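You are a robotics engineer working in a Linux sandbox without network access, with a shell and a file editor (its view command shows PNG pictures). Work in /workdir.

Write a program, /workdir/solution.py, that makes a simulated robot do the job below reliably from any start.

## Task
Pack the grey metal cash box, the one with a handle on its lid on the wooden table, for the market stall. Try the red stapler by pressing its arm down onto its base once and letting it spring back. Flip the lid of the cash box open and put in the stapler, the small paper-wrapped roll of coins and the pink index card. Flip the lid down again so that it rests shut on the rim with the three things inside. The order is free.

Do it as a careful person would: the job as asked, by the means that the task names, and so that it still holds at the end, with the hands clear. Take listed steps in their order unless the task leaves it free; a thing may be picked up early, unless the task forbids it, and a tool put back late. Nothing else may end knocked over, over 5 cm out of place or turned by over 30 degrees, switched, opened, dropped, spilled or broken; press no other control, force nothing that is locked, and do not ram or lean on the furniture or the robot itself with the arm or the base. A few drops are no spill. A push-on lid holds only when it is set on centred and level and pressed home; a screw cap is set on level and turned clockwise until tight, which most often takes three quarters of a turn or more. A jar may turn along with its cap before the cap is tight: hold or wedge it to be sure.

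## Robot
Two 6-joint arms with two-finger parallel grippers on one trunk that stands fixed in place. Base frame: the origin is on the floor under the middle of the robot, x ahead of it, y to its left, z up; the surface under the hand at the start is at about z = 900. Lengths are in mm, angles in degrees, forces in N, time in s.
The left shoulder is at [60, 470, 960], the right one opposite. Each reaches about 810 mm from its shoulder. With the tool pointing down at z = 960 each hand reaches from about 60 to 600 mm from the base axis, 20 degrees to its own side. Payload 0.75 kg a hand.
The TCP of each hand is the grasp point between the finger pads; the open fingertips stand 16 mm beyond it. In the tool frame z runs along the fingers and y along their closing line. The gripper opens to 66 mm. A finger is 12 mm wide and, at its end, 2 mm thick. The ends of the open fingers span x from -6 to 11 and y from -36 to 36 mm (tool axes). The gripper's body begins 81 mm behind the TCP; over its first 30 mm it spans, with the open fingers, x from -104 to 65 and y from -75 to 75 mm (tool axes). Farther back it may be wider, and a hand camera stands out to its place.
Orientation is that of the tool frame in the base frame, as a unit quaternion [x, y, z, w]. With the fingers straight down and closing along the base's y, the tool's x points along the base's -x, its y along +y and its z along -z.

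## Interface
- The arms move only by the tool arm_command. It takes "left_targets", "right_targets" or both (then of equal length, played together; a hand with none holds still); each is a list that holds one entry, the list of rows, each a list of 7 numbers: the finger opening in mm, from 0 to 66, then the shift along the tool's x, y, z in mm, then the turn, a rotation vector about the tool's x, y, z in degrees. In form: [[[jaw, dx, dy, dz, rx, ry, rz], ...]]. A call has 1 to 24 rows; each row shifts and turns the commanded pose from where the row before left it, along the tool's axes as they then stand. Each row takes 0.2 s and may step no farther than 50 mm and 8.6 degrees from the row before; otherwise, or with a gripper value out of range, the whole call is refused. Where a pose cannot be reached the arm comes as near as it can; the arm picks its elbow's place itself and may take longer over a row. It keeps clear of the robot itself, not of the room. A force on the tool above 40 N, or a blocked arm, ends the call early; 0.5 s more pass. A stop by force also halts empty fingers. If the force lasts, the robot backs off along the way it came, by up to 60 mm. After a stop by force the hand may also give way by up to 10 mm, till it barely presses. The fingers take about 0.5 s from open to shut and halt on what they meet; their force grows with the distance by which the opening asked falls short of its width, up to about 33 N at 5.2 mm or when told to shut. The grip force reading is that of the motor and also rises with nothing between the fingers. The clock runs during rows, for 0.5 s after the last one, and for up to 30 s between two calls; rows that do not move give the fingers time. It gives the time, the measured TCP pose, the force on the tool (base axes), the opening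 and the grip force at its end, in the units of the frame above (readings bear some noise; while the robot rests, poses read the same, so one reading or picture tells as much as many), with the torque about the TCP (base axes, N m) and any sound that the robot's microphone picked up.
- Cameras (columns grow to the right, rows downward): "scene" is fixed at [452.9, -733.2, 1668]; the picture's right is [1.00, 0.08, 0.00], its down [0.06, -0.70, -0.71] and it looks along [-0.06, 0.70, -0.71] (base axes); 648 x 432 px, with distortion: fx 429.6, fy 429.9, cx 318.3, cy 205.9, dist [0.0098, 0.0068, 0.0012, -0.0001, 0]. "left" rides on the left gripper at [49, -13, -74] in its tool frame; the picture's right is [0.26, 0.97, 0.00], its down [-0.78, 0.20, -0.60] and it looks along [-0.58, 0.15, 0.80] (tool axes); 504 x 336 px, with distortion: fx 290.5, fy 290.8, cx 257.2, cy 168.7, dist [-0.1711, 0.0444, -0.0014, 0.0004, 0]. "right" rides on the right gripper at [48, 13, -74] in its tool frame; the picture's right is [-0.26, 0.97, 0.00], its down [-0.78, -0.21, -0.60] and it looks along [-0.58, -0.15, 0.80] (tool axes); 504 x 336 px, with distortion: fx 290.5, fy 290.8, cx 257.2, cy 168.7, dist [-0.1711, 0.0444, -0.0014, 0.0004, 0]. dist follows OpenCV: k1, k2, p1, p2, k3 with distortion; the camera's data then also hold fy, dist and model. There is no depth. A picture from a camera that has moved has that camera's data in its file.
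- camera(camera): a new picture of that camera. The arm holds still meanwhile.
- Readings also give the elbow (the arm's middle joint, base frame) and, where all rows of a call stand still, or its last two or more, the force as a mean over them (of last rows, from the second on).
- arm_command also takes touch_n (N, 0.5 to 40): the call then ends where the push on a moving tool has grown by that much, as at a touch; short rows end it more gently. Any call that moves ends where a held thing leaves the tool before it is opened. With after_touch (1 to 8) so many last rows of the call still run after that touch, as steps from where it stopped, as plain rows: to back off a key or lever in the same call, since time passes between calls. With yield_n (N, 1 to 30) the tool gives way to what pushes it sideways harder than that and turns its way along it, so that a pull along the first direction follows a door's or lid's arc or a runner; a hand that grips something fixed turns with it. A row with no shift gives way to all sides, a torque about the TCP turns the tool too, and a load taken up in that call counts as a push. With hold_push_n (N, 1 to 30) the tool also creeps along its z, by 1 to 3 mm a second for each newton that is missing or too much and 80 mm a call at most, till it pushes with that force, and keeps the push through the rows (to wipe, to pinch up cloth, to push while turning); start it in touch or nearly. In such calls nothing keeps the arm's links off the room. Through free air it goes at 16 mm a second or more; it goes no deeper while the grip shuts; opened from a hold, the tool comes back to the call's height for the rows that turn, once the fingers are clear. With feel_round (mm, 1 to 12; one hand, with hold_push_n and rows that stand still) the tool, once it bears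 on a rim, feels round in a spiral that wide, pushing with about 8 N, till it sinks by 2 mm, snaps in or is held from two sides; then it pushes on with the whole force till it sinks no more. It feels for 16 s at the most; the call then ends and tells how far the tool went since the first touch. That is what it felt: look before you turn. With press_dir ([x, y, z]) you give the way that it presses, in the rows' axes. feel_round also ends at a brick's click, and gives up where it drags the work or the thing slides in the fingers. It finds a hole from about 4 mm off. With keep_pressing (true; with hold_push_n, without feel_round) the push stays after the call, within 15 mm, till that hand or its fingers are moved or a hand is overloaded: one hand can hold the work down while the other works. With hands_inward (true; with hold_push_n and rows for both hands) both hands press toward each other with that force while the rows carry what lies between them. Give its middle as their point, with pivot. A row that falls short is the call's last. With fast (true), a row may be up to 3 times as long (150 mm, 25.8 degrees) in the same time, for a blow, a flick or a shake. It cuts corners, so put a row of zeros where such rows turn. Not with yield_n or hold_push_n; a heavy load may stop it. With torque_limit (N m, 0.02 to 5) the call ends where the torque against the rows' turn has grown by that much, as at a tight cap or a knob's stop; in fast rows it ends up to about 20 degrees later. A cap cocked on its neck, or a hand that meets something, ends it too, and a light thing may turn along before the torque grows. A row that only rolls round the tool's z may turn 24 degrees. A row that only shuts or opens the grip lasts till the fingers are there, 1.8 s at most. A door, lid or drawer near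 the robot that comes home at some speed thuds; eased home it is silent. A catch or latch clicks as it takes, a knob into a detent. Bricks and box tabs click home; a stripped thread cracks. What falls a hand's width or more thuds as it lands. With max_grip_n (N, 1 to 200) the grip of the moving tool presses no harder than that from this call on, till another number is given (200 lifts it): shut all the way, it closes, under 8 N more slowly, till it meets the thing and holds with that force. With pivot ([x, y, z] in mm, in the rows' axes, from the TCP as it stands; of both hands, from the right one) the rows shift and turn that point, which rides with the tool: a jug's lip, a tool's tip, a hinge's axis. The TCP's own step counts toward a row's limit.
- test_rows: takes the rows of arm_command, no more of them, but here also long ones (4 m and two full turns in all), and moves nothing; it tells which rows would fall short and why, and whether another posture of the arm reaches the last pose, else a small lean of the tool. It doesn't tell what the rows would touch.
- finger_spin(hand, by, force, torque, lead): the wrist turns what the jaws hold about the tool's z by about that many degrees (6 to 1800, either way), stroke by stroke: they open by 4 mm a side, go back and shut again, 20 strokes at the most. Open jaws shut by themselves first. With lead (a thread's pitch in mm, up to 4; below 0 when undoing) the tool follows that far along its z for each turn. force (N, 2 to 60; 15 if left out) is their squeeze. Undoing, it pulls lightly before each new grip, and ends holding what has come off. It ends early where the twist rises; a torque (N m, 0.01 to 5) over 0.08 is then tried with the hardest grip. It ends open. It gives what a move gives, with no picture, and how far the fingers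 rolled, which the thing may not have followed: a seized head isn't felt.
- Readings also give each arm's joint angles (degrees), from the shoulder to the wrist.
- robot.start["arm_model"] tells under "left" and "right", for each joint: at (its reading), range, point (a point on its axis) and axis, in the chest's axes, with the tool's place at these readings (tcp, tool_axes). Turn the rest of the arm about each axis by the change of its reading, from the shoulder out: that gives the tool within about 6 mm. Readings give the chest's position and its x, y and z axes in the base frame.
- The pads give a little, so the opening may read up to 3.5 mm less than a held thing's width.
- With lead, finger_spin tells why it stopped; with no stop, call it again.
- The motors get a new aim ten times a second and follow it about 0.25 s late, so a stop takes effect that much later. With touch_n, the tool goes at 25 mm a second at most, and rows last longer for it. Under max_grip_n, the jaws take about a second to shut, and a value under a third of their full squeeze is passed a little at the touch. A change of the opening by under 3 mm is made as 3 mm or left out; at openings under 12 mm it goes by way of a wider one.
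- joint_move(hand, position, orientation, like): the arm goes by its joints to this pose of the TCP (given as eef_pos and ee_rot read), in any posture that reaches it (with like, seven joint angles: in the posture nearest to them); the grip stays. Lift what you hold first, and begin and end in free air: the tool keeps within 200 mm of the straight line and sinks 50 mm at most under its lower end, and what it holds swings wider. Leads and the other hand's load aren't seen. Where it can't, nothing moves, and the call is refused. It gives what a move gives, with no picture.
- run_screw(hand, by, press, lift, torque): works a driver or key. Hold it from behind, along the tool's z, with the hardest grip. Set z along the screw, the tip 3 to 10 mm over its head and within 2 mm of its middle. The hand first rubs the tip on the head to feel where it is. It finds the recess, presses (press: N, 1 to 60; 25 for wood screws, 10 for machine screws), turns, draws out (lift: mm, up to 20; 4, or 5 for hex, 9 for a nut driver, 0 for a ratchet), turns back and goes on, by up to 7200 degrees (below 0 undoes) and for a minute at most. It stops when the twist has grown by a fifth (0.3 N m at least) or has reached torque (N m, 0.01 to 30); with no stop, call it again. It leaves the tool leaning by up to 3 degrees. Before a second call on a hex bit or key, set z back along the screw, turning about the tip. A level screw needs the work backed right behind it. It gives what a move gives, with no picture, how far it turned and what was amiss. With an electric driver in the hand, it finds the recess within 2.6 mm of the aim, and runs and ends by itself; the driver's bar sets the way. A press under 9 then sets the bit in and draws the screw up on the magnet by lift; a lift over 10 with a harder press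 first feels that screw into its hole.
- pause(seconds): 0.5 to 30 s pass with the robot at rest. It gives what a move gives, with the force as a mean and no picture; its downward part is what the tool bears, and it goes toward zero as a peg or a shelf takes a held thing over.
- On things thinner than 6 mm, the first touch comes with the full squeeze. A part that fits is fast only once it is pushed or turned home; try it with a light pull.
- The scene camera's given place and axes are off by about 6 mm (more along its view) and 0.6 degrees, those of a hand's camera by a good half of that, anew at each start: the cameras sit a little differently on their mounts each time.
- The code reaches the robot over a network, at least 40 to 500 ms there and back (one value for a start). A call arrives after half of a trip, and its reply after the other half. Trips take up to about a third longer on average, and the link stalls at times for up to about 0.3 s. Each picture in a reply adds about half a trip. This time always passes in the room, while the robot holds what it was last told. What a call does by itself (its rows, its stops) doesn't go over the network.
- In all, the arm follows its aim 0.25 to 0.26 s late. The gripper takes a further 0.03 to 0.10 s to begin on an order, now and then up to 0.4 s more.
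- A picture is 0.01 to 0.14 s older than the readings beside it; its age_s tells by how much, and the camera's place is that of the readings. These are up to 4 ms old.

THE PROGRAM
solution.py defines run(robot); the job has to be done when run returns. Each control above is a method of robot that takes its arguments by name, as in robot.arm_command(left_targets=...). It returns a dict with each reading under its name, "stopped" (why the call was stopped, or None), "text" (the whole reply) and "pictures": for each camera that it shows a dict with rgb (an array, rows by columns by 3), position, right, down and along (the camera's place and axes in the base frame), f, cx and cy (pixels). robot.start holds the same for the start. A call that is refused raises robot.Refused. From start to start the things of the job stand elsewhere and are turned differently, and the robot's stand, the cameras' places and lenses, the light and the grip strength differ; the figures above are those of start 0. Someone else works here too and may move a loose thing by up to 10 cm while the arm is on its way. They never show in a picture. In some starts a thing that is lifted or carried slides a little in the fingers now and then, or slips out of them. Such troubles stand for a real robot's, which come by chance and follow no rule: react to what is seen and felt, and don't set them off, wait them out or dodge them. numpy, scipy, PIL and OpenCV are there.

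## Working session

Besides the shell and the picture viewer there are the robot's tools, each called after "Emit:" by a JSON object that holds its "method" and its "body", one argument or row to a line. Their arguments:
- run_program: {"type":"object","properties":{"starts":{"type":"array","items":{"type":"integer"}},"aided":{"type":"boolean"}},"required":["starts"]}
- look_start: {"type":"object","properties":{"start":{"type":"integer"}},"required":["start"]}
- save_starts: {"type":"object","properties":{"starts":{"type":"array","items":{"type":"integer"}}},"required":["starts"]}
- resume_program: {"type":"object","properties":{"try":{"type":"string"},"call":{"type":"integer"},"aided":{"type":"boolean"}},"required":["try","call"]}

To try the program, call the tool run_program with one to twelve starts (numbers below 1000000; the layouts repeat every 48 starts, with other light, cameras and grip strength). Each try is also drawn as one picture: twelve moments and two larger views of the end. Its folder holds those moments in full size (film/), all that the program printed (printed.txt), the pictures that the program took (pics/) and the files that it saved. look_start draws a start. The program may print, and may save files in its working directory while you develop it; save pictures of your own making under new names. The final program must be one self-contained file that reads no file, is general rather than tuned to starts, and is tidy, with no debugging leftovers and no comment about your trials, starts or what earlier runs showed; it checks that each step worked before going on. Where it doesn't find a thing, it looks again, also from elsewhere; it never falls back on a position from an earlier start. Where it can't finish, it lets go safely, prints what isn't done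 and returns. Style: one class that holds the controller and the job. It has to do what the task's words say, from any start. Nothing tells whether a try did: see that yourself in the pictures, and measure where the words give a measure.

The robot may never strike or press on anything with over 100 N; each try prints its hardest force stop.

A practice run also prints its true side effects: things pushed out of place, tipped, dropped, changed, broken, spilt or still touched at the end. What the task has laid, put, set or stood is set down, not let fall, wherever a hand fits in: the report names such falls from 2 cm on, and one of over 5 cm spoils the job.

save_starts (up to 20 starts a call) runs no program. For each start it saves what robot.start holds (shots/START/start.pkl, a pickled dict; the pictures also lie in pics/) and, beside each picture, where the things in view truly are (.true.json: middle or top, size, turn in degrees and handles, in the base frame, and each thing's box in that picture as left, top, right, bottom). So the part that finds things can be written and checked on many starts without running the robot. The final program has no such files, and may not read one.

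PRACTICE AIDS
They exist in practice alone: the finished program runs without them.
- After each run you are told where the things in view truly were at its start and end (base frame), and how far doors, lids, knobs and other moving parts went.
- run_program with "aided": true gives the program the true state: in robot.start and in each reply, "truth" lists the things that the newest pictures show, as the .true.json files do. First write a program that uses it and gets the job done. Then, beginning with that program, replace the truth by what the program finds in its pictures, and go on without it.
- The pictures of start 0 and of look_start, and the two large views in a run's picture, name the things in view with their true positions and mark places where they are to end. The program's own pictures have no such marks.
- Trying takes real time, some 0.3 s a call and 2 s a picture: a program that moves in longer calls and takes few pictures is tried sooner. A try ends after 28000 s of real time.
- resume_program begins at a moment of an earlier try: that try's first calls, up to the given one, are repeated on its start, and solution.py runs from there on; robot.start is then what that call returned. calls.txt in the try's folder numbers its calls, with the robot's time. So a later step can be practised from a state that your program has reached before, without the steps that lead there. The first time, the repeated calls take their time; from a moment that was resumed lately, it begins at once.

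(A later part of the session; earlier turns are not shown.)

```bash
cd /workdir; cat parts/e_vision.py
```

```text
    # ---------------------------------------------------------------- seeing
    # One Gaussian estimate holds the places of the things together with the errors of the
    # joints and of the cameras' mounts. Every picture refines it by the things' outlines.

    def start_estimate(self):
        spreads = {("scene", "mount"): [5, 5, 10, 0.6, 0.6, 0.6]}
        for hand in ("left", "right"):
            spreads[hand, "offset"] = [0.8, 1, 0.8, 2.5, 1.3, 2.5]
            spreads[hand, "sag"] = [1e-3, 0.04, 0.15, 0.4, 0.4, 1e-3]
            spreads[hand, "mount"] = [2.3, 2.3, 5, 0.35, 0.35, 0.35]
        spreads.update({name: [1, 1, 1] for name in self.things})
        ends = np.cumsum([len(spread) for spread in spreads.values()])
        self.slots = {key: np.arange(end - len(spread), end) for (key, spread), end in zip(spreads.items(), ends)}
        self.state = np.zeros(ends[-1])
        self.covariance = np.diag(np.concatenate(list(spreads.values())) ** 2.0)

    def place_of(self, name):
        return self.state[self.slots[name]].copy()

    def pose_of(self, name, state=None):
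        x, y, yaw = np.moveaxis((self.state if state is None else state)[..., self.slots[name]], -1, 0)
        return lying(x, y, yaw, BOX_FLOOR * self.things[name].packed)

    def forget(self, key, values, spread):
        """Start a part of the estimate afresh."""
        slots = self.slots[key]
        self.state[slots] = values
        self.covariance[slots, :] = self.covariance[:, slots] = 0
        self.covariance[slots, slots] = np.square(spread)

    def believe(self, name, place, spread=8.0):
        self.forget(name, place, [spread, spread, spread / 2])
        self.things[name].found = True

    def camera_pose(self, view, state=None):
        state = self.state if state is None else state
        pose = view.mount @ motion(state[..., self.slots[view.name, "mount"]])
        return self.carrier_pose(view, state) @ pose

    def carrier_pose(self, view, state):
        if view.name == "scene":
            return np.eye(4)
        arm = self.arms[view.name]
        return self.tool_at(arm, view.joints + self.joint_errors(arm, view.torques, state))

    @staticmethod
    def pixels(view, points):
        """Where points, given in the camera's frame, show in the picture."""
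        depth = np.maximum(points[..., Z], 1)
        x, y = points[..., X] / depth, points[..., Y] / depth
        k1, k2, p1, p2, _ = view.distortion
        square = np.minimum(x * x + y * y, 2.5)
        gain = 1 + square * (k1 + square * k2)
        bent = np.stack([x * gain + 2 * p1 * x * y + p2 * (square + 2 * x * x),
                         y * gain + 2 * p2 * x * y + p1 * (square + 2 * y * y)], -1)
        return np.clip(bent * view.focal + view.centre, -3000, 3000)

    @staticmethod
    def sample(image, pixels, outside=0.0):
        pixels = pixels.astype(np.float32)
        return cv2.remap(image, pixels[..., 0], pixels[..., 1], cv2.INTER_LINEAR, borderValue=outside)

    def level_pixels(self, view, xs, ys, z):
        """Pixels of a level grid, rows along x and columns along y."""
        grid = np.stack(np.broadcast_arrays(xs[:, None], ys[None, :], z), -1)
        return self.pixels(view, apply(inverse(self.camera_pose(view)), grid))

    def make_view(self, name, picture):
        """A picture with its camera's model, the parts hidden by the arms, and its colour maps."""
        pose = shift(*picture["position"])
        axes = np.column_stack([picture["right"], picture["down"], picture["along"]])
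        pose[:3, :3] = Rotation.from_matrix(axes).as_matrix()
        view = SimpleNamespace(name=name, mount=pose, distortion=np.array(picture["dist"], float),
                               focal=np.array([picture["f"], picture["fy"]]),
                               centre=np.array([picture["cx"], picture["cy"]]),
                               rgb=np.asarray(picture["rgb"], np.float32))
        if name != "scene":
            arm = self.arms[name]
            view.joints, view.jaw = arm.read, arm.width
            view.torques = self.weight_torques(arm, arm.read)
            view.mount = inverse(self.tool_at(arm, arm.read)) @ pose
        view.arms = [(arm, self.true_joints(arm), arm.width) for arm in self.arms.values()]
        view.hidden = self.hidden_by_arms(view)
        view.maps = self.colour_maps(view)
        return view

    def hidden_by_arms(self, view):
        height, width = view.rgb.shape[:2]
        grid = np.stack(np.meshgrid(np.arange(1.5, width, 4), np.arange(1.5, height, 4)), -1)
        rays = cv2.undistortPoints(((grid - view.centre) / view.focal).reshape(-1, 1, 2), np.eye(3), view.distortion)
        rays = np.c_[rays[:, 0], np.ones(len(rays))]
        rays /= np.linalg.norm(rays, axis=1, keepdims=True)
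        hidden = np.zeros(len(rays), bool)
        for arm, joints, jaw in view.arms:
            if arm.name == view.name:
                joints = view.joints + self.joint_errors(arm, view.torques, self.state)
            centres, radii = self.arm_balls(arm, joints, self.hand_balls(jaw))
            centres = apply(inverse(self.camera_pose(view)), centres)
            distances = np.linalg.norm(centres, axis=1)
            radii = radii + (2 if arm.name == view.name else 10)
            apart = distances > radii + 12
            hidden |= (rays @ centres[apart].T > np.sqrt(distances[apart] ** 2 - radii[apart] ** 2)).any(1)
        return cv2.resize(hidden.reshape(grid.shape[:2]).astype(np.float32), (width, height))

    def colour_maps(self, view):
        """How much each pixel is of each colour, from 0 to 1, judged against the table's wood."""
        logs = np.log(cv2.GaussianBlur(view.rgb, (0, 0), 0.7) + 6)
        features = np.dstack([logs[..., 0] - logs[..., 1], logs[..., 1] - logs[..., 2], logs[..., 1]])
        pixels = self.level_pixels(view, np.arange(300, 620, 8.0), np.arange(-450, 400, 8.0), TABLE)
        red, yellow, light = self.sample(features, pixels)[self.sample(view.hidden, pixels, 1) < 0.1].T
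        wood = (red + yellow > 0.18) & (red + yellow < 0.65) & (abs(red - yellow) < 0.18) & (light > 3.9)
        if wood.sum() > 40:
            self.wood[view.name] = np.median([red[wood], yellow[wood], light[wood]], axis=1)
        table = self.wood.get(view.name, np.array([0.16, 0.2, 5.0]))
        red, yellow, light = np.moveaxis(features - table.astype(np.float32), -1, 0)
        warmth = red + yellow

        def above(values, level, softness):
            return np.clip(0.5 + (values - np.float32(level)) / softness, 0, 1)

        lit = above(light, -1.5, 0.4)
        return {
            "light": light,
            "line": cv2.morphologyEx(light, cv2.MORPH_BLACKHAT, np.ones((7, 7), np.uint8)) * 3,
            "dark": above(-light, 0.85, 0.4),
            "grey": above(-warmth, 0.12, 0.16) * above(warmth, -0.385, 0.07) * above(yellow - red, -0.25, 0.1) * lit,
            "pink": above(red - yellow, 0.2, 0.16) * above(-yellow, 0.07, 0.08) * above(-red, -0.5, 0.15) * lit,
            "red": above(red, 0.3, 0.25) * above(red - yellow, 0.33, 0.2) * above(yellow, -0.27, 0.1),
            "orange": above(warmth, 0.25, 0.3) * above(yellow, 0.03, 0.1) * above(light, -0.9, 0.3),
            "brown": above(warmth, 0.17, 0.2) * above(yellow, 0.02, 0.1) * above(-light, 0.05, 0.3) * lit,
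        }

    def probes_of(self, name):
        if name == BOX and self.lid:
            upright = apply(hinged(self.lid), np.array([(x, y, 66) for x in (-110, 0, 110) for y in (-30, 65)]))
            probes = border_probes(121, 80, 12, 6, 22) + border_probes(125, 84, 52, 5, 22)
            return np.vstack([probes, np.c_[upright, np.ones(len(upright))]])
        return np.array(self.things[name].probes, float)

    def match_scores(self, name, view, xs, ys, yaws):
        """How well the thing fits a picture at each place of a grid: about 1 at best."""
        thing, probes, cell = self.things[name], self.probes_of(name), xs[1] - xs[0]
        pad = int(np.hypot(probes[:, X], probes[:, Y]).max() / cell) + 2
        wide_x, wide_y = (axis[0] + cell * np.arange(-pad, len(axis) + pad) for axis in (xs, ys))
        evidence = (view.maps[thing.colour] - 0.5) * (1 - view.hidden)
        layers = {z: self.sample(evidence, self.level_pixels(view, wide_x, wide_y, TABLE + z + BOX_FLOOR * thing.packed))
                  for z in set(probes[:, Z])}
        scores = np.zeros((len(yaws), len(xs), len(ys)), np.float32)
        for score, yaw in zip(scores, yaws):
            cells = np.round(apply(turn(Z, yaw), probes[:, :3]) / cell).astype(int) + pad
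            for (i, j, _), (z, weight) in zip(cells, probes[:, 2:]):
                score += np.float32(weight) * layers[z][i:i + len(xs), j:j + len(ys)]
        return scores / np.maximum(probes[:, 3], 0).sum()

    def match_grid(self, name, view, place, leeway, cell, yaws):
        """Places around a given one, and their scores."""
        xs, ys = (middle + np.arange(-half, half + cell / 2, cell) for middle, half in zip(place, leeway))
        yaws = place[2] + yaws
        places = np.stack(np.meshgrid(yaws, xs, ys, indexing="ij"), -1)[..., [1, 2, 0]]
        on_table = xs[:, None] > (self.edge or 0) + 25 * (name == STAMP)
        return places, self.match_scores(name, view, xs, ys, yaws) * on_table

    def discover(self, name, views):
        """Search the table for a thing, in pictures that may be some cm out of line."""
        thing, total = self.things[name], 0
        middle, leeway = thing.zone
        for view in views:
            places, scores = self.match_grid(name, view, (*middle, 0), leeway, 3.5, np.arange(0, thing.period, 9))
            for other in self.things:
                if other != name and self.things[other].found and not self.things[other].packed:
                    offsets = apply(inverse(self.pose_of(other)), np.dstack([places[0, ..., :2], 0 * scores[0]]))
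                    half = abs(self.things[other].parts[0]).max(0) + 8 if other != BOX or not self.lid else [0, 0]
                    scores[:, (abs(offsets[..., X]) < half[X]) & (abs(offsets[..., Y]) < half[Y])] = 0
            scores = np.clip(scores - thing.sure / 2, 0, None)
            total = total + maximum_filter(scores, (3, 9, 9), mode="wrap") + 0.2 * scores
        thing.found = False
        if total.max() > thing.sure * 0.7:
            self.believe(name, places[np.unravel_index(total.argmax(), total.shape)], 15)

    def varied_states(self):
        return self.state + 1e-3 * np.vstack([np.zeros(len(self.state)), np.eye(len(self.state))])

    def track(self, name, view, aimed_at=False):
        """Match a known thing in a picture, also if it has been moved. Tells whether it shows."""
        thing, states = self.things[name], self.varied_states()
        to_camera = inverse(self.camera_pose(view, states))
        pixels = self.pixels(view, apply(to_camera @ self.pose_of(name, states), np.vstack(thing.parts)))
        slopes = (pixels[1:] - pixels[0]).reshape(len(self.state), -1).T
        slopes = np.linalg.pinv(slopes[:, self.slots[name]]) @ slopes
        doubt = slopes @ self.covariance @ slopes.T + np.diag([3.0, 3.0, 4.0]) ** 2
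        reach = 90 if name in (CARD, COINS) else 54
        places, scores = self.match_grid(name, view, self.place_of(name), (129, 129), 3, np.arange(-reach, reach + 1, 6))
        offsets = places - self.place_of(name)
        surprise = ((offsets @ np.linalg.inv(doubt)) * offsets).sum(-1)
        best = np.unravel_index((scores - 0.012 * np.minimum(surprise, 16)).argmax(), scores.shape)
        if scores[best] < thing.sure:
            return False
        if surprise[best] > 16:
            if not aimed_at and scores[best] < 1.5 * thing.sure:
                return False
            self.believe(name, places[best], 20)
            return self.track(name, view)
        places, scores = self.match_grid(name, view, places[best], (20, 20), 1, np.arange(-16, 17, 2))
        places, weights = places.reshape(-1, 3), np.exp((scores.ravel() - scores.max()) / 0.02)
        noise = np.cov(places.T, aweights=weights, bias=True) + np.eye(3) * thing.blur ** 2
        gain = self.covariance @ slopes.T @ np.linalg.inv(slopes @ self.covariance @ slopes.T + noise)
        self.state = self.state + gain @ (np.average(places, 0, weights) - self.place_of(name))
        self.covariance = self.covariance - gain @ slopes @ self.covariance
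        return True

    def spots(self, name):
        """Some points that a look at the thing should take in."""
        thing = self.things[name]
        points = np.vstack([thing.parts[0], apply(hinged(self.lid), thing.parts[1])] if name == BOX else thing.parts)
        return apply(self.pose_of(name), points[::len(points) // 12 | 1] * [1.1, 1.1, 1])

    def outline_of(self, view, pose, shape, least_spacing):
        """Points along a convex part's outline, their pixels and their outward normals."""
        x, y, z = apply(pose, shape).mean(0)
        facing = apply(turn(X, bearing(y, np.hypot(x, z))) @ turn(Y, -bearing(x, z)) @ pose, shape)
        if facing[:, Z].min() < 10 or z < 0:
            return None
        hull = cv2.convexHull((1000 * facing[:, :2] / facing[:, 2:]).astype(np.float32), returnPoints=False)
        hull = shape[np.r_[hull[:, 0], hull[0]]]
        lengths = np.r_[0, np.cumsum(np.linalg.norm(np.diff(hull, axis=0), axis=1))]
        spacing = max(np.linalg.norm([x, y, z]) * 5 / view.focal[0], least_spacing)
        marks = np.arange(0, lengths[-1] - 0.3, spacing)[:, None] + [0, 0.3]
        points = np.stack([np.interp(marks, lengths, column) for column in hull.T], -1)
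        return self.with_normals(view, pose, points[:, 0], points[:, 1])

    def with_normals(self, view, pose, points, neighbours):
        pixels = self.pixels(view, apply(pose, points))
        tangents = self.pixels(view, apply(pose, neighbours)) - pixels
        return points, pixels, tangents[:, ::-1] * [1, -1] / (np.linalg.norm(tangents, axis=1, keepdims=True) + 1e-9)

    def finger_samples(self, view):
        """Outlines of the fingertips: per part its owner (none), colour, points, pixels and normals."""
        pose = inverse(self.camera_pose(view)) @ self.carrier_pose(view, self.state)
        outlines = [self.outline_of(view, pose, (FINGER + [0, view.jaw / 2, 0]) * [1, side, 1], 1.5) for side in (1, -1)]
        return [(None, "dark", *(part[outline[0][:, Z] > -4] for part in outline)) for outline in outlines]

    def thing_samples(self, view):
        """The same for the things, as far as nothing else stands before or behind their outlines."""
        to_camera = inverse(self.camera_pose(view))
        cover, outlines = view.hidden.copy(), []
        for name, thing in self.things.items():
            shapes = [thing.parts[0], apply(hinged(self.lid), thing.parts[1])] if name == BOX else thing.parts
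            for shape in shapes if thing.found else []:
                outline = self.outline_of(view, to_camera @ self.pose_of(name), shape, 4)
                if outline is not None:
                    cv2.fillPoly(cover, [np.round(outline[1]).astype(np.int32)], 1.0)
                    if name in (BOX, STAPLER, CARD) and not thing.packed:
                        outlines.append((name, outline))
        samples = []
        for name, (points, pixels, normals) in outlines:
            clear = self.sample(cover, (pixels + 3 * normals)[None], 1)[0] < 0.1
            clear &= (points[:, Z] > 30) | (name != BOX)
            samples.append((name, self.things[name].colour, points[clear], pixels[clear], normals[clear]))
        if self.things[BOX].found and not self.lid:
            samples.append(self.seam_samples(view, to_camera @ self.pose_of(BOX)))
        return [sample for sample in samples if len(sample[2])]

    def seam_samples(self, view, pose):
        """The same for the dark line between the box and its shut lid, on the walls that face the camera."""
        along = np.arange(-108, 109, 8.0)
        points = np.array([(x, y, 53) for x in along[abs(along) > 40] for y in (-84, 84)]
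                          + [(x, y, 53) for y in along[abs(along) < 70] for x in (-125, 125)])
        outward = np.where(abs(points) == [125, 84, 0], np.sign(points), 0)
        to_eye = inverse(pose)[:3, 3] - points
        facing = (to_eye * outward).sum(1) > 0.3 * np.linalg.norm(to_eye, axis=1)
        points, pixels, normals = self.with_normals(view, pose, points, points + np.cross(outward, [0, 0, 0.3]))
        clear = facing & (self.sample(view.hidden, pixels[None], 1)[0] < 0.1)
        return BOX, "line", points[clear], pixels[clear], normals[clear]

    def find_edges(self, view, owner, colour, pixels, normals, reach):
        """How far along each normal the part's colour ends, and whether it plainly does so."""
        offsets = np.arange(-int(reach.max()) - 4, int(reach.max()) + 5)
        lines = pixels[:, None] + normals[:, None] * offsets[:, None]
        share = self.sample(view.maps[colour], lines)
        blocked = self.sample(view.hidden if owner else np.zeros_like(view.hidden), lines, 1) > 0.1
        windows = np.lib.stride_tricks.sliding_window_view
        kernel = [0, 0, 0, 1, 1.6, 1, 0, 0, 0] if colour == "line" else [1, 1, 1, 0.6, 0, -0.6, -1, -1, -1]
        drop = windows(share, 9, axis=1) @ np.array(kernel) / 3.6
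        drop[windows(blocked, 9, axis=1).any(-1) | (abs(offsets[4:-4]) > reach[:, None])] = 0
        rows = np.arange(len(pixels))
        best = (drop * (1 - 0.3 * (offsets[4:-4] / reach[:, None]) ** 2)).argmax(1)
        if colour == "line":
            near = share[rows[:, None], best[:, None] + np.arange(2, 7)] ** 2 + 1e-6
            return offsets[4:-4][best] + near @ np.arange(-2, 3) / near.sum(1), drop[rows, best] > 0.2
        colours = self.sample(view.rgb, lines)[rows[:, None], best[:, None] + np.arange(1, 8)]
        colours = colours - 0.8 * colours.mean(-1, keepdims=True)
        contrast = colours[:, 0] - colours[:, -1]
        inside = np.einsum("ijk,ik->ij", colours - colours[:, -1:], contrast)
        inside = np.clip(inside / (np.square(contrast).sum(1, keepdims=True) + 1e-6), 0, 1)
        return offsets[4:-4][best] + inside.sum(1) - 3.5, drop[rows, best] > 0.4

    def refine(self, views, samples_of):
        """Fit the estimate to the outlines in pictures."""
        prior, stiffness = self.state.copy(), np.linalg.inv(self.covariance)
        for shrink in (1, 0.7, 0.45, 0.3, 0.15, 0, 0):
            states, found = self.varied_states(), []
            for view in views:
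                to_camera = inverse(self.camera_pose(view, states))
                for owner, colour, points, pixels, normals in samples_of(view):
                    pose = self.pose_of(owner, states) if owner else self.carrier_pose(view, states)
                    seen = apply(to_camera @ pose, points)
                    slopes = ((self.pixels(view, seen[1:]) - pixels) * normals).sum(-1).T / 1e-3
                    spread = np.sqrt(((slopes @ self.covariance) * slopes).sum(1))
                    reach = np.clip(shrink * np.minimum(3 * spread, 40), 3, 5 if colour == "line" else None)
                    miss, plain = self.find_edges(view, owner, colour, pixels, normals, reach)
                    noise = np.hypot(1.2, view.focal[0] / seen[0, :, Z]) * (1.5 if colour == "grey" else 1)
                    found.append(np.c_[miss, reach, noise, slopes][plain])
            if sum(map(len, found)) < 12:
                self.state = prior
                return
            found = np.vstack(found)
            (misses, reaches, noises), slopes, change = found[:, :3].T, found[:, 3:], np.zeros(len(prior))
            for scale in (1, 0.5, 0.3, 0.2, 0.2):
                left = misses - slopes @ change
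                weights = 1 / (noises ** 2 + (reaches / 4) ** 2) / (1 + (left / (scale * reaches + 0.3)) ** 2)
                information = stiffness + slopes.T @ (slopes * weights[:, None])
                pull = slopes.T @ (weights * misses) + stiffness @ (prior - self.state)
                change = np.linalg.solve(information, pull)
            self.state = self.state + change
        self.covariance = np.linalg.inv(information)

    def fit_fingers(self, arm, views):
        """Find how a hand's camera truly sits, from the fingertips: they are dark in every picture."""
        own = [view for view in views if view.name == arm.name] + [arm.sight]
        arm.sight.maps["dark"] = np.min([view.maps["dark"] for view in own], 0)
        self.refine([arm.sight], self.finger_samples)
        for view in own:
            view.hidden = self.hidden_by_arms(view)
```

```bash
cd /workdir; cat parts/h_look.py parts/k_lid.py
```

```text
    # --------------------------------------------------------------- looking

    def picture(self, name):
        return self.make_view(name, self.robot.camera(camera=name)["pictures"][name])

    def in_sight(self, view, cameras, points):
        """Which points a camera would show, neither behind an arm nor behind the things."""
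        seen = apply(inverse(cameras), points)
        pixels = self.pixels(view, seen).reshape(-1, len(points), 2)
        shown = (self.sample(view.hidden, pixels, 1) < 0.1).reshape(seen.shape[:-1])
        for name, pose, half in self.blocks(self.lid):
            outside = self.distances(points, pose, half) > 10
            if name == BOX or name == "lid" or name in self.things and outside.all():
                eyes = apply(inverse(pose), cameras[..., None, :3, 3])
                rays = apply(inverse(pose), points) - eyes + 1e-6
                hits = np.stack([(-np.array(half) - eyes) / rays, (half - eyes) / rays])
                enter, leave = hits.min(0).max(-1), hits.max(0).min(-1)
                shown &= (enter > leave) | (enter > 0.97) | (leave < 0)
        return shown

    def plan_look(self, arm, points, distance, near=None, azimuths=(-180, 180), tilts=(0, 45)):
        """Joints for a picture of points, from about a distance and if possible close to given joints."""
        near = self.true_joints(arm) if near is None else near
        middle, blocks = points.mean(0), self.blocks(self.lid, [arm.load])
        mount = arm.sight.mount @ motion(self.state[self.slots[arm.name, "mount"]])

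        def cameras(azimuth, tilt, roll, away, nod):
            return shift(*middle) @ aimed(azimuth, tilt, roll) @ shift(z=-away) @ turn(X, nod)

        def recipe(*values):
            tools = cameras(*values) @ inverse(mount)
            missed = 1 - self.in_sight(arm.sight, cameras(*values), points).mean(-1)
            detour = np.square((self.joints_for(arm, tools) - near) / [40, 40, 40, 70, 70, 120]).sum(-1)
            return (self.slacks(arm, tools[:, None], OPEN, blocks, self.load_balls(arm)),
                    8 * missed + 0.3 * detour + 3 * np.log(values[3] / distance) ** 2)

        bounds = [azimuths, tilts, (-270, 270), (0.7 * distance, 2.2 * distance), (-22, 8)]
        plan = self.optimise(recipe, bounds, 300)
        plan.arm, plan.joints = arm, self.joints_for(arm, cameras(*plan.values) @ inverse(mount))
        return plan

    def look(self, *plans):
        """Carry out the best of some planned looks."""
        plan = self.best(plans, "there is no place to look from")
        self.take_turn(plan.arm)
        if plan.arm.load is None:
            self.set_jaw(plan.arm, OPEN)
        self.travel(plan.arm, plan.joints)
        return self.picture(plan.arm.name)

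    def observe(self, view, wanted=None):
        """Bring the estimate up to date with a picture. Tells whether the wanted thing shows in it."""
        for key, slots in self.slots.items():
            drift = 1.0 if key in self.things else 0.04 if key[1] == "offset" else 0
            self.covariance[slots, slots] += (3 * drift if key == wanted else drift) ** 2
        names = [name for name, thing in self.things.items() if thing.found and name != wanted and not thing.packed]
        shown = wanted is not None and self.track(wanted, view, True)
        for name in names:
            if name != STAMP and self.in_sight(view, self.camera_pose(view), self.spots(name)).mean() > 0.3:
                self.track(name, view)
        self.refine([view], self.thing_samples)
        return shown

    def find(self, arm, name, near=None):
        """Have a close look at a thing before handling it, and search for it if it is gone."""
        if self.things[name].found:
            for distance in (340, 420) if name == BOX else (190, 330):
                if self.observe(self.look(self.plan_look(arm, self.spots(name), distance, near)), name):
                    return
        self.rediscover(name)
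        raise Setback(f"the {name} was not where it had been")

    def agreement(self, view, name):
        """The share of a thing's outline that shows where the estimate has it."""
        plain = [self.find_edges(view, owner, colour, pixels, normals, np.full(len(pixels), 4.0))[1]
                 for owner, colour, _, pixels, normals in self.thing_samples(view) if owner == name]
        return np.concatenate(plain + [np.zeros(3)]).mean()

    def check_unmoved(self, name, planned):
        if abs(self.place_of(name) - planned).max() > 15:
            raise Setback(f"the {name} has been moved")

    def approach(self, arm, name, poses):
        """Go to the first of the poses that a function gives, and see from there that the thing is still in place."""
        planned = self.place_of(name)
        self.take_turn(arm)
        self.travel(arm, self.joints_for(arm, poses()[0]))
        self.settle(arm)
        view = self.picture(arm.name)
        shown = self.observe(view, None if name == BOX else name)
        self.check_unmoved(name, planned)
        if not shown and self.agreement(view, name) < 0.3:
            raise Setback(f"the {name} does not show where it was")
        return poses()

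    def prepare(self, arm, name, poses):
        """Look at a thing and approach it. Gives the poses for where it is seen to be."""
        planned = self.place_of(name)
        self.find(arm, name, self.joints_for(arm, poses()[0]))
        self.check_unmoved(name, planned)
        return self.approach(arm, name, poses)

    def scan(self):
        """Pictures of the whole front of the table, from somewhat different places each time."""
        for hand, middles in (("left", (310, 90)), ("right", (-420, -230, -40))):
            for middle in middles:
                points = np.array([(x, middle + y, TABLE + 20) for x in np.linspace(290, 690 - abs(middle) / 3, 6)
                                   for y in np.linspace(-170, 170, 6)])
                yield self.look(self.plan_look(self.arms[hand], points + self.random.normal(0, 10, 3), 380, tilts=(0, 35)))

    def rediscover(self, name):
        self.things[name].found = False
        views = []
        for view in self.scan():
            self.observe(view)
            views.append(view)
        self.discover(name, views + [self.picture("scene")])
        if not self.things[name].found:
            raise Setback(f"the {name} is nowhere to be seen")
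        for view in views:
            self.track(name, view)
        if name == BOX:
            self.find_front(views)

    def edge_rises(self, view, xs, ys):
        """How plainly the table's wood begins at each x. From in front, the board's lower edge is what shows."""
        eye = self.camera_pose(view)[:3, 3]
        xs = np.arange(xs[0] - 3, xs[-1] + 20.5)
        pixels = self.level_pixels(view, xs - BOARD * np.maximum(xs - eye[X], 0) / (eye[Z] - TABLE + BOARD), ys, TABLE)
        light, clear = self.sample(view.maps["light"], pixels), self.sample(view.hidden, pixels, 1) < 0.1
        colour = np.max([self.sample(view.maps[name], pixels) for name in ("pink", "red", "orange", "grey")], 0)
        wood = clear & (abs(light) < 0.3) & (colour < 0.4)
        usable = [clear[i] & wood[i + 6:i + 24].all(0) for i in range(len(xs) - 23)]
        return np.array([max(np.percentile((light[i + 6] - light[i])[columns], 40), 0) if columns.sum() > 12 else 0
                         for i, columns in enumerate(usable)])

    def measure_edge(self, views, xs, ys):
        """Find the table's front edge within a range, where the pictures agree on it."""
        rises = sum(np.tanh(self.edge_rises(view, xs, ys)) for view in views)
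        peak = np.convolve(rises, np.ones(7), "same").argmax()
        if rises[peak] < 0.1:
            raise Setback("the table's edge does not show")
        self.edge = np.average(xs, weights=rises ** 2 * (abs(xs - xs[peak]) < 7))

    def lock_contrast(self, view):
        """The long side of the box that faces a camera (+1 or -1), and how its middle stands out, if it shows."""
        box, camera = self.pose_of(BOX), self.camera_pose(view)
        eye = (inverse(box) @ camera)[:3, 3]
        side = np.sign(eye[Y])
        points = apply(box, np.array([(middle + x, side * 84, 28 + z) for middle in (-26, 0, 26)
                                      for x in (-6, -3, 3, 6) for z in (-4, 0, 4)]))
        sharpness = view.focal[0] * (abs(eye[Y]) - 84) / np.square(eye - [0, side * 84, 28]).sum()
        if sharpness < 0.25 or not self.in_sight(view, camera, points).all():
            return side, None
        colours = np.log(self.sample(view.rgb, self.pixels(view, apply(inverse(camera), points))[None])[0] + 6)
        left, middle, right = np.median(colours.reshape(3, -1, 3), axis=1)
        return side, min(np.linalg.norm(middle - left), np.linalg.norm(middle - right))

    def find_front(self, views):
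        """Turn the box's frame so that its y points to the side with the lock."""
        for _ in range(4):
            votes = [side * np.clip(contrast / 0.14 - 1, -1, 1)
                     for side, contrast in map(self.lock_contrast, views) if contrast is not None]
            if abs(sum(votes)) > 0.55:
                self.state[self.slots[BOX][2]] += 180 * (sum(votes) < 0)
                return
            yaw = self.place_of(BOX)[2]
            wall = np.array([(x, 86, z) for x in (-60, -30, 0, 30, 60) for z in (20, 50)])
            views = views + [self.look(*(
                self.plan_look(arm, apply(self.pose_of(BOX), wall * [1, side, 1]), 280, None,
                               (yaw - 90 * side - 35, yaw - 90 * side + 35), (35, 65))
                for arm in self.arms.values() for side in (1, -1)))]
            self.observe(views[-1], BOX)
        raise Setback("the front of the cash box cannot be told from its back")

    def survey(self):
        """Find the things and the table's edge, and the errors of the arms and cameras along with them."""
        views = [self.picture("scene"), *self.scan()]
        for arm in self.arms.values():
            self.fit_fingers(arm, views)
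        for name in (CARD, STAPLER, COINS, BOX):
            self.discover(name, views)
            for view in views if self.things[name].found else []:
                self.track(name, view)
        self.refine(views, self.thing_samples)
        if self.things[CARD].found:
            self.left_end = self.place_of(CARD)[Y] + 70
        self.measure_edge(views, np.arange(230.0, 450), np.arange(-450, self.left_end - 20, 4.0))
        self.discover(STAMP, views)
        for view in views if self.things[STAMP].found else []:
            self.track(STAMP, view)
        if self.things[BOX].found:
            self.find_front(views)


    # -------------------------------------------------------------------- lid
    # From the box's front the lid is lifted by its lip and pulled over by its front wall.
    # From behind the hinge it is swung by its handle.

    def rim_poses(self, marks, along, azimuth, dip, high_azimuth, high_dip, flip):
        """Tool poses with the lower fingertip at marks: a lid angle, a radius and a height over the lid's rim."""
        along, azimuth, dip, high_azimuth, high_dip, flip = columns(along, azimuth, dip, high_azimuth, high_dip, flip)
        angle, radius, height = np.transpose(marks)
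        share = np.clip((angle - 10) / 60, 0, 1)
        point = hinged(angle) @ shift(along, HINGE_Y + radius, HINGE_Z + height) @ turn(X, -angle)
        leaning = sidelong(azimuth + share * (high_azimuth - azimuth) - 90, dip + share * (high_dip - dip), flip)
        return self.pose_of(BOX) @ point @ leaning @ tips(0, (2 * np.round(flip) - 1) * HOOK_JAW / 2)

    def lid_slacks(self, arm, poses, angles, jaw, without, reach):
        """Slacks of tool poses with the lid at as many angles; the fingers may touch it as far as they reach."""
        blocks = self.blocks(0, ["lid", *without])
        slacks = self.slacks(arm, poses, jaw, blocks, touch={BOX: reach})
        balls = self.hand_balls(jaw)
        balls = balls[TIP - balls[:, Z] > 60]
        centres = apply(inverse(self.pose_of(BOX) @ hinged(angles)) @ poses, balls[:, :3])
        return slacks + [(self.distances(centres, shift(z=67), (125, 87, 15)) - balls[:, 3] - 3).min((-2, -1)) / 10]

    def hook_poses(self, side, *values):
        poses = self.rim_poses(HOOK_MARKS, np.where(side < 0, -23, 23), *values)
        return np.concatenate([poses[..., :1, :, :] @ shift(z=-BACK_OFF), poses, poses[..., -1:, :, :] @ shift(z=-BACK_OFF)], -3)

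    def plan_hook(self, without=()):
        angles = np.r_[0, np.array(HOOK_MARKS)[:, 0].clip(0, 90), LID_OPEN]

        def recipe(arm, side, azimuth, dip, *values):
            slacks = self.lid_slacks(arm, self.hook_poses(side, azimuth, dip, *values), angles, HOOK_JAW, without, 50)
            return slacks, (azimuth / 45) ** 2 + ((dip - 15) / 20) ** 2 + (values[0] / 90) ** 2

        return self.plans(recipe, [(-1, 1), (-50, 50), (12, 32), (-55, 55), (5, 35), (0, 1)])

    def handle_poses(self, angles, backs, along, pitch, flip):
        """Tool poses at the handle, for lid angles and distances of the fingertips from the lid."""
        along, pitch, flip = columns(along, pitch, flip)
        grip = shift(along, 0, LID_TOP + 5 * abs(np.sin(np.radians(pitch)))) @ downward(pitch, 0, flip) @ tips(np.array(backs))
        return self.pose_of(BOX) @ hinged(np.array(angles)) @ grip

    def plan_handle(self, without=()):
        angles, backs = np.r_[0, np.linspace(0, 96, 9), 96], np.r_[40, np.zeros(9), 40]

        def recipe(arm, along, pitch, flip):
            slacks = self.lid_slacks(arm, self.handle_poses(angles, backs, along, pitch, flip), angles, 24, without, 0)
            return slacks, (along / 30) ** 2 + (pitch / 80) ** 2

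        return self.plans(recipe, [(-18, 18), (-62, 62), (0, 1)])

    def pull_poses(self, along, azimuth, dip, top_azimuth, top_dip, flip):
        """Tool poses that pinch the open lid's front wall, pull it over and lower it on the lower finger."""
        angles = np.array([LID_OPEN, LID_OPEN, 88, 70])
        wide, azimuths, dips, flips = columns(along, top_azimuth, top_dip, flip)
        point = hinged(angles) @ shift(wide, HINGE_Y + 168, HINGE_Z + 13) @ turn(X, 0.65 * (angles - LID_OPEN) - angles)
        pulls = self.pose_of(BOX) @ point @ sidelong(azimuths - 90, dips, flips) @ tips(np.array([BACK_OFF, 0, 0, 0]))
        lowering = self.rim_poses(LOWERING_MARKS, along, azimuth, dip, top_azimuth, 12, flip)
        return np.concatenate([pulls, lowering], -3)

    def plan_pull(self, without=()):
        angles = np.r_[LID_OPEN, LID_OPEN, 88, 70, np.array(LOWERING_MARKS)[:, 0]]

        def recipe(arm, along, azimuth, dip, top_azimuth, top_dip, flip):
            poses = self.pull_poses(along, azimuth, dip, top_azimuth, top_dip, flip)
            slacks = self.lid_slacks(arm, poses, angles, HOOK_JAW, without, 50)
            return slacks, (azimuth / 70) ** 2 + (top_azimuth / 60) ** 2 + ((top_dip - 15) / 40) ** 2 + ((abs(along) - 70) / 30) ** 2

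        return self.plans(recipe, [(-95, 95), (-50, 50), (18, 30), (-50, 50), (-5, 30), (0, 1)])

    def grip_lid(self, arm, least, most):
        self.set_jaw(arm, 0)
        self.check_grip(arm, "lid", least, most)

    def lift_by_lip(self, plan):
        arm = plan.arm
        poses = self.prepare(arm, BOX, partial(self.hook_poses, *plan.values))
        self.set_jaw(arm, HOOK_JAW)
        self.glide(arm, poses[1] @ shift(z=-16))
        self.settle(arm, 1.0)
        self.glide(arm, poses[1], 5, False)
        self.glide(arm, poses[2], 6, False)
        self.glide(arm, poses[3], 8, False)
        self.glide(arm, poses[4:-1], 14, False)
        self.glide(arm, poses[-1], free=False)

    def swing(self, arm, start, angles):
        """Take the gripped handle along its arc, from one lid angle through others."""
        box = self.pose_of(BOX)
        self.glide(arm, box @ hinged(np.array(angles) - start) @ inverse(box) @ arm.held, 10, False)

    def lift_by_handle(self, plan):
        arm = plan.arm
        poses = self.prepare(arm, BOX, lambda: self.handle_poses([0, 0], [40, 0], *plan.values))
        self.set_jaw(arm, 26)
        self.glide(arm, shift(z=11) @ poses[1])
        self.settle(arm, 1.0)
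        self.sink(arm, 21, 3)
        self.grip_lid(arm, 5, 14)
        arm.held = self.tool(arm)
        self.swing(arm, 0, [4, 8, 12])
        self.check_grip(arm, "lid", 5, 14)
        self.swing(arm, 0, np.linspace(16, 96, 17))
        self.check_grip(arm, "lid", 5, 14)
        self.set_jaw(arm, 30)
        self.glide(arm, self.tool_at(arm, arm.goal) @ shift(z=-45), 8, False)

    def lower_by_handle(self, plan):
        arm = plan.arm
        poses = self.prepare(arm, BOX, lambda: self.handle_poses([96, 96], [45, 0], *plan.values))
        self.set_jaw(arm, 32)
        self.glide(arm, poses[1], 6)
        self.settle(arm)
        self.grip_lid(arm, 5, 14)
        arm.held = self.tool(arm)
        self.swing(arm, 96, np.linspace(90, 6, 15))
        self.sink(arm, 30, 6)
        self.set_jaw(arm, 26)
        self.glide(arm, self.tool_at(arm, arm.goal) @ shift(z=-45), free=False)

    def lower_by_front(self, plan):
        arm = plan.arm
        poses = self.prepare(arm, BOX, partial(self.pull_poses, *plan.values))
        self.set_jaw(arm, 40)
        self.glide(arm, poses[1] @ shift(z=-25))
        self.settle(arm)
        self.glide(arm, poses[1], 8)
        self.grip_lid(arm, 2, 10)
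        self.glide(arm, poses[2:4], 12, False)
        arm.jaw = HOOK_JAW
        self.glide(arm, poses[4], 5, False)
        self.glide(arm, poses[5:-3], 14)
        self.glide(arm, poses[-3], 6)
        self.glide(arm, poses[-2], 4, False)
        self.glide(arm, poses[-1], free=False)

    @staticmethod
    def check_grip(arm, name, least, most):
        if not least <= arm.width <= most:
            raise Setback(f"the fingers do not hold the {name}")

    def plan_lid(self, opening, without=()):
        """The best way to open or shut the lid, with the method that carries it out."""
        front, handle = self.plan_hook(without) if opening else self.plan_pull(without), self.plan_handle(without)
        for plan in front:
            plan.method = self.lift_by_lip if opening else self.lower_by_front
        for plan in handle:
            plan.method = self.lift_by_handle if opening else self.lower_by_handle
        return self.best(front + handle, "the lid is out of reach")
```

```bash
cd /workdir; cat parts/i_things.py parts/j_card.py; cat tools/devlog.py tools/build.py exp/f3.py exp/f2.py
```

```text
    # ------------------------------------------------------ stapler and coins

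    def press_poses(self, *leaning):
        """Tool poses well over the stapler's nose, just over it, and with its arm down."""
        return self.pose_of(STAPLER) @ shift([52, 52, 54], 0, [115, 62, 38]) @ downward(*columns(*leaning)) @ tips()

    def plan_press(self):
        blocks = self.blocks(self.lid, [STAPLER])

        def recipe(arm, pitch, roll, flip):
            slacks = self.slacks(arm, self.press_poses(pitch, roll, flip), 14, blocks)
            return slacks, (pitch / 30) ** 2 + (roll / 25) ** 2

        return self.plans(recipe, [(-28, 28), (-24, 24), (0, 1)])

    @staticmethod
    def grasp(name, along, pitch, roll, flip):
        """The tool's pose in the frame of the stapler or the coin roll."""
        height, depth = (43, 21) if name == STAPLER else (12.5, 8 - abs(roll) / 6)
        return shift(along, 0, height) @ downward(pitch, roll, flip) @ tips(-depth)

    @staticmethod
    def awkwardness(along, pitch, roll, _):
        return (along / 20) ** 2 + (pitch / 55) ** 2 + (roll / 35) ** 2

    def handling_slacks(self, arm, name, pose, grasp, blocks, taking):
        """Slacks of taking a thing up from a pose, or of setting it down there."""
        tool = pose @ grasp
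        poses = stacked(shift(z=LIFT) @ tool, shift(z=LIFT / 2) @ tool, tool, tool @ shift(z=-25), tool @ shift(z=-BACK_OFF))
        jaw = GRIPS[name].taking if taking else GRIPS[name].leaving
        slacks = self.slacks(arm, poses, jaw, blocks, touch=dict.fromkeys(("table", "floor", CARD), 22))
        return slacks if taking else slacks + [self.thing_slack(name, stacked(pose, shift(z=LIFT) @ pose), blocks)]

    def in_box(self, x, y, yaw):
        return self.pose_of(BOX) @ shift(x, y, BOX_FLOOR) @ turn(Z, yaw)

    def plan_packing(self, name, take=True, put=True, lid=LID_OPEN, arms=None, grasp=None):
        """Plans to take the stapler or the coin roll and to put it into the box, toward a corner."""
        blocks = self.blocks(lid, [name])

        def recipe(arm, x, y, yaw, *values):
            slacks, grasps = [], self.grasp(name, *values)
            if take:
                slacks += self.handling_slacks(arm, name, self.pose_of(name), grasps, blocks, True)
            if put:
                slacks += self.handling_slacks(arm, name, self.in_box(x, y, yaw), grasps, blocks, False)
            return slacks, self.awkwardness(*values) + (2 - abs(x) / 100 - abs(y) / 60) * 0.4 * put

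        bounds = GRIPS[name].bounds if grasp is None else list(zip(grasp, grasp))
        return self.plans(recipe, [(-95, 95), (-55, 55), (-200, 200)] + bounds, arms)

    def plan_staging(self, name, avoid=None, arms=None, grasp=None):
        """Plans to set a thing down elsewhere: clear of some points, and where it can be packed from."""
        packing = self.best(self.plan_packing(name, take=False), f"the {name} cannot be put into the box")
        packing_grasp = self.grasp(name, *packing.values[3:])
        blocks, later = self.blocks(self.lid, [name]), self.blocks(LID_OPEN, [name])
        card = [block for block in blocks if block[0] == CARD]
        balls = self.things[name].balls

        def recipe(arm, x, y, yaw, *values):
            spot, grasps = lying(x, y, yaw), self.grasp(name, *values)
            slacks = self.handling_slacks(arm, name, spot, grasps, blocks, False)
            slacks += self.handling_slacks(packing.arm, name, spot, packing_grasp, later, True)
            if grasp is None:
                slacks += self.handling_slacks(arm, name, self.pose_of(name), grasps, blocks, True)
            centres = apply(spot, balls[:, :3])
            rooms = [centres[..., X] - self.edge + 10, self.left_end - 30 - centres[..., Y],
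                     self.distances(centres, self.pose_of(BOX), (130, 110, 80))]
            rooms += [self.distances(centres * [1, 1, 0] + [0, 0, TABLE], *block[1:]) for block in card]
            slacks += [(room - balls[:, 3]).min(-1) / 15 for room in rooms]
            if avoid is not None:
                middle, half = self.things[name].blocks[0]
                slacks.append((self.distances(avoid[0], spot @ shift(*middle), half) - avoid[1]).min(-1) / 15 - 0.5)
            return slacks, self.awkwardness(*values)

        bounds = GRIPS[name].bounds if grasp is None else list(zip(grasp, grasp))
        return self.plans(recipe, [(self.edge + 25, self.edge + 260), (-420, self.left_end), (-200, 200)] + bounds, arms)

    # ------------------------------------------------------------------- card
    # The card is slid part way over the table's edge, pinched there by its faces, and laid
    # into the box with its far edge first.

    def drag_poses(self, y, *leaning):
        """Poses of the tool and of the card, from over where it lies to over the table's edge."""
        x, start, yaw = self.place_of(CARD)
        y, *leaning = columns(y, *leaning)
        shares, heights = np.r_[0, np.linspace(0, 1, 6), 1], np.r_[60, np.ones(6), 60]
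        x, y = x + shares * (self.edge + CARD_INSIDE - x), start + shares * (y - start)
        return lying(x + 12, y, 0, heights) @ aimed(*leaning) @ tips(), lying(x, y, yaw)

    def pinch_poses(self, card, out, aside, azimuth, dip, flip):
        """Tool poses on the way to the card and away with it, and the tool's pose in the held card's frame."""
        point = shift(self.edge - out, card[..., Y, 3] + aside, TABLE + 0.5)
        pinch = shift(z=10) @ point @ sidelong(azimuth, dip, flip) @ tips()
        poses = stacked(pinch @ shift(z=-BACK_OFF), pinch @ shift(z=-25), pinch, shift(z=LIFT + 20) @ pinch)
        return poses, inverse(card) @ point @ sidelong(azimuth, 0, flip) @ tips()

    def pinch_slacks(self, arm, card, values, blocks):
        poses, grasp = self.pinch_poses(card, *values)
        point = apply(grasp @ inverse(tips()), np.zeros((1, 3)))[..., 0, :]
        inset = np.minimum(63.5 - abs(point[..., X]), 38 - abs(point[..., Y]))
        fingers = self.hand_balls(GRIPS[CARD].taking)
        centres = apply(inverse(card) @ poses[..., 2, :, :], fingers[:, :3])
        room = (self.distances(centres, np.eye(4), (63.5, 38, 1)) - fingers[:, 3]).min(-1)
        lever = np.cross(grasp[..., :3, Z], point)[..., Z]
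        slacks = self.slacks(arm, poses, GRIPS[CARD].taking, blocks) + [(inset - 8) / 7, room / 6]
        return slacks, (lever / 50) ** 2, grasp

    def laying_poses(self, grasp, x, y, yaw, dip):
        """Poses of the card, on its far edge in the box, and of the tool: over it, there and backed off."""
        azimuth = bearing(grasp[..., Y, Z], grasp[..., X, Z])
        far = 63.5 * abs(grasp[..., X, Z]) + 38 * abs(grasp[..., Y, Z])
        edge = turn(Z, azimuth) @ shift(far)
        card = self.in_box(x, y, yaw) @ edge @ turn(Y, dip) @ inverse(edge)
        tool = card @ grasp
        return card, stacked(shift(z=LIFT) @ tool, tool, tool @ shift(z=-BACK_OFF))

    def laying_slacks(self, arm, grasp, values, blocks):
        card, poses = self.laying_poses(grasp, *values)
        slacks = self.slacks(arm, poses, GRIPS[CARD].leaving, blocks)
        slacks.append(self.thing_slack(CARD, stacked(self.in_box(*values[:3]), card, shift(z=LIFT) @ card), blocks) + 0.25)
        height = card[..., Z, 3] - TABLE - BOX_FLOOR
        return slacks + [(45 - height) / 15]

    def plan_laying(self, arm):
        blocks = self.blocks(self.lid, [CARD])
        return self.plans(lambda arm, *values: (self.laying_slacks(arm, inverse(arm.grip), values, blocks), 0),
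                          LAYING, [arm])

    def plan_pinch(self, without=(), arms=None):
        """Plans to pinch the card where it lies and to lay it into the box."""
        blocks = self.blocks(LID_OPEN, [CARD, *without])

        def recipe(arm, *values):
            slacks, dislike, grasp = self.pinch_slacks(arm, self.pose_of(CARD), values[:5], blocks)
            return slacks + self.laying_slacks(arm, grasp, values[5:], blocks), dislike

        return self.plans(recipe, PINCH + LAYING, arms)

    def plan_drag(self, without=()):
        """Plans to slide the card to a place from which one of the arms can pack it."""
        blocks, (_, start, yaw) = self.blocks(LID_OPEN, [CARD, *without]), self.place_of(CARD)

        def way_slack(y):
            return self.thing_slack(CARD, self.drag_poses(y, 0, 0, 0)[1][..., 2:, :, :], blocks)

        def onward(arm, y, *values):
            card = lying(self.edge + CARD_INSIDE, y, yaw)
            slacks, dislike, grasp = self.pinch_slacks(arm, card, values[:5], blocks)
            slacks += self.laying_slacks(arm, grasp, values[5:], blocks) + [way_slack(y)]
            return slacks, dislike + abs(y - start) / 300

        def recipe(arm, azimuth, tilt, roll):
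            poses = self.drag_poses(pinch.values[0], azimuth, tilt, roll)[0]
            return self.slacks(arm, poses, 0, blocks, touch={"table": 30}), (tilt / 25) ** 2

        pinch = self.best(self.plans(onward, [(start - 330, start)] + PINCH + LAYING), "the card cannot be packed")
        plans = self.plans(recipe, [(-180, 180), (0, 30), (-200, 200)])
        for plan in plans:
            plan.values, plan.pinch = np.r_[pinch.values[0], plan.values], pinch
            plan.cost += pinch.cost
        return plans
import pickle, faulthandler, traceback, time
np.set_printoptions(precision=1, suppress=True, linewidth=200)
class Tap:
    def __init__(s, robot): s.robot=robot; s.start=robot.start; s.Refused=robot.Refused; s.log=[('start',{},robot.start)]; s.last=robot.start; s.truth={t['name']:t for t in robot.start.get('truth',[])}
    def __getattr__(s, name):
        def call(**k):
            r=getattr(s.robot,name)(**k); s.log.append((name,k,r))
            if name!='camera': s.last=r
            s.truth.update({t['name']:t for t in r.get('truth',[])})
            return r
        return call
def dev(robot, job, seconds=2400):
    faulthandler.dump_traceback_later(seconds, exit=True); tap=Tap(robot)
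    try: job(tap)
    except Exception: print(traceback.format_exc()[-900:])
    finally: pickle.dump(tap.log,open('log.pkl','wb')); faulthandler.cancel_dump_traceback_later()
TN={BOX:'cash box',STAPLER:'stapler',COINS:'coin roll',CARD:'index card',STAMP:'rubber stamp'}
def trace(p, robot, names=('glide','sink','set_jaw','travel','approach','find')):
    """log every motion with the truth, to trace.txt"""
    out=open('trace.txt','w'); depth=[0]
    def tr(n):
        t=robot.truth.get(TN[n]); return None if t is None else np.array([*t['centre'],t['yaw'],t.get('tilt',0)])
    def wrap(name):
        f=getattr(p,name)
        def g(arm,*a,**k):
            depth[0]+=1
            try: return f(arm,*a,**k)
            finally:
                depth[0]-=1; r=robot.last; T=robot.truth
                if name in('approach','find'):
                    n=a[0]; t=tr(n); e=None if t is None else p.place_of(n)-[t[0],t[1],t[3]+180]
                    if e is not None: e[2]=wrapped(e[2],p.things[n].period if n!=BOX else 360)
                    print(len(robot.log)-1,name,n,'err',e,file=out,flush=True)
                else:
                    s=' '.join('%s%s'%(n[:3],tr(n).astype(int).tolist()) for n in p.watch if tr(n) is not None).replace(', ',',')
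                    print(len(robot.log)-1,' '*depth[0]+name,arm.name[0],'p',p.tool(arm)[:3,3],'e',(p.tool(arm)-p.tool_at(arm,arm.goal))[:3,3],'F',np.round(r[arm.name+'_ft_force']).astype(int),'el%d'%arm.read[2],'w',arm.width,'lid',T.get('cash box lid',{}).get('now'),'arm',T.get('stapler arm',{}).get('now'),s,r.get('heard',''),(r.get('stopped') or '')[:60],file=out,flush=True)
        setattr(p,name,g)
    p.watch=[BOX]; p.out=out
    for n in names: wrap(n)
    ag=p.agreement
    def agree(view,name):
        a=ag(view,name); print('  agreement',name,'%.2f'%a,file=out,flush=True); return a
    p.agreement=agree
import sys,glob
main=''.join(open(f).read() for f in sorted(glob.glob('/workdir/parts/*.py')))
if len(sys.argv)>1: main+='\n'+open('/workdir/tools/devlog.py').read()+''.join(open(f).read() for f in sys.argv[1:])
open('/workdir/solution.py','w').write(main); compile(main,'s','exec'); print(main.count('\n'),'lines')
def job(robot):
    p=CashBoxPacker(robot); trace(p,robot); W=(STAPLER,COINS)
    for a in p.arms.values(): p.anchor(a)
    p.survey()
    for _ in range(3):
        try:
            q=p.plan_lid(True); arm=q.arm; hook=q.method==p.lift_by_lip
            poses=p.prepare(arm,BOX,partial(p.hook_poses,*q.values) if hook else lambda: p.handle_poses([0,0],[40,0],*q.values)); break
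        except Setback as e: print(e); p.find(arm,BOX)
    print(q.method.__name__,arm.name,q.values)
    if hook:
        p.set_jaw(arm,HOOK_JAW); p.glide(arm,poses[1]@shift(z=-16)); p.settle(arm,1.0); p.glide(arm,poses[1],5,False)
    else:
        p.set_jaw(arm,26); p.glide(arm,shift(z=10)@poses[1]); p.sink(arm,24); p.grip_lid(arm,5,14)
    P=p.tool(arm); print('call',len(robot.log)-1); out=[]
    for h in range(4,52,4):
        p.glide(arm,shift(z=h)@P,free=False); T=robot.truth; b=T['cash box']
        out.append('%d:%.0f,%.1f,%d/%d'%(h,p.tool(arm)[2,3]-P[2,3],T['cash box lid']['now'],b['centre'][2]-926,b['tilt']))
        if T['cash box lid']['now']>4: break
    print(' '.join(out))
def run(robot): dev(robot,job,1500)
def job(robot):
    p=CashBoxPacker(robot); trace(p,robot); W=(STAPLER,COINS)
    for a in p.arms.values(): p.anchor(a)
    p.survey(); print('survey',len(robot.log)-1)
    for opening in (True,False):
        q=p.plan_lid(opening); print(q.method.__name__,q.arm.name,q.values,'%.1f'%q.cost)
        q.method(q); p.lid=LID_OPEN*opening; print('lid',robot.truth['cash box lid']['now'],p.heard); p.heard=''
        for a in (q.arm,):
            p.observe(p.look(p.plan_look(a,p.spots(BOX),340)),BOX)
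        if opening and robot.truth['cash box lid']['now']<90: break
def run(robot): dev(robot,job,1500)
```

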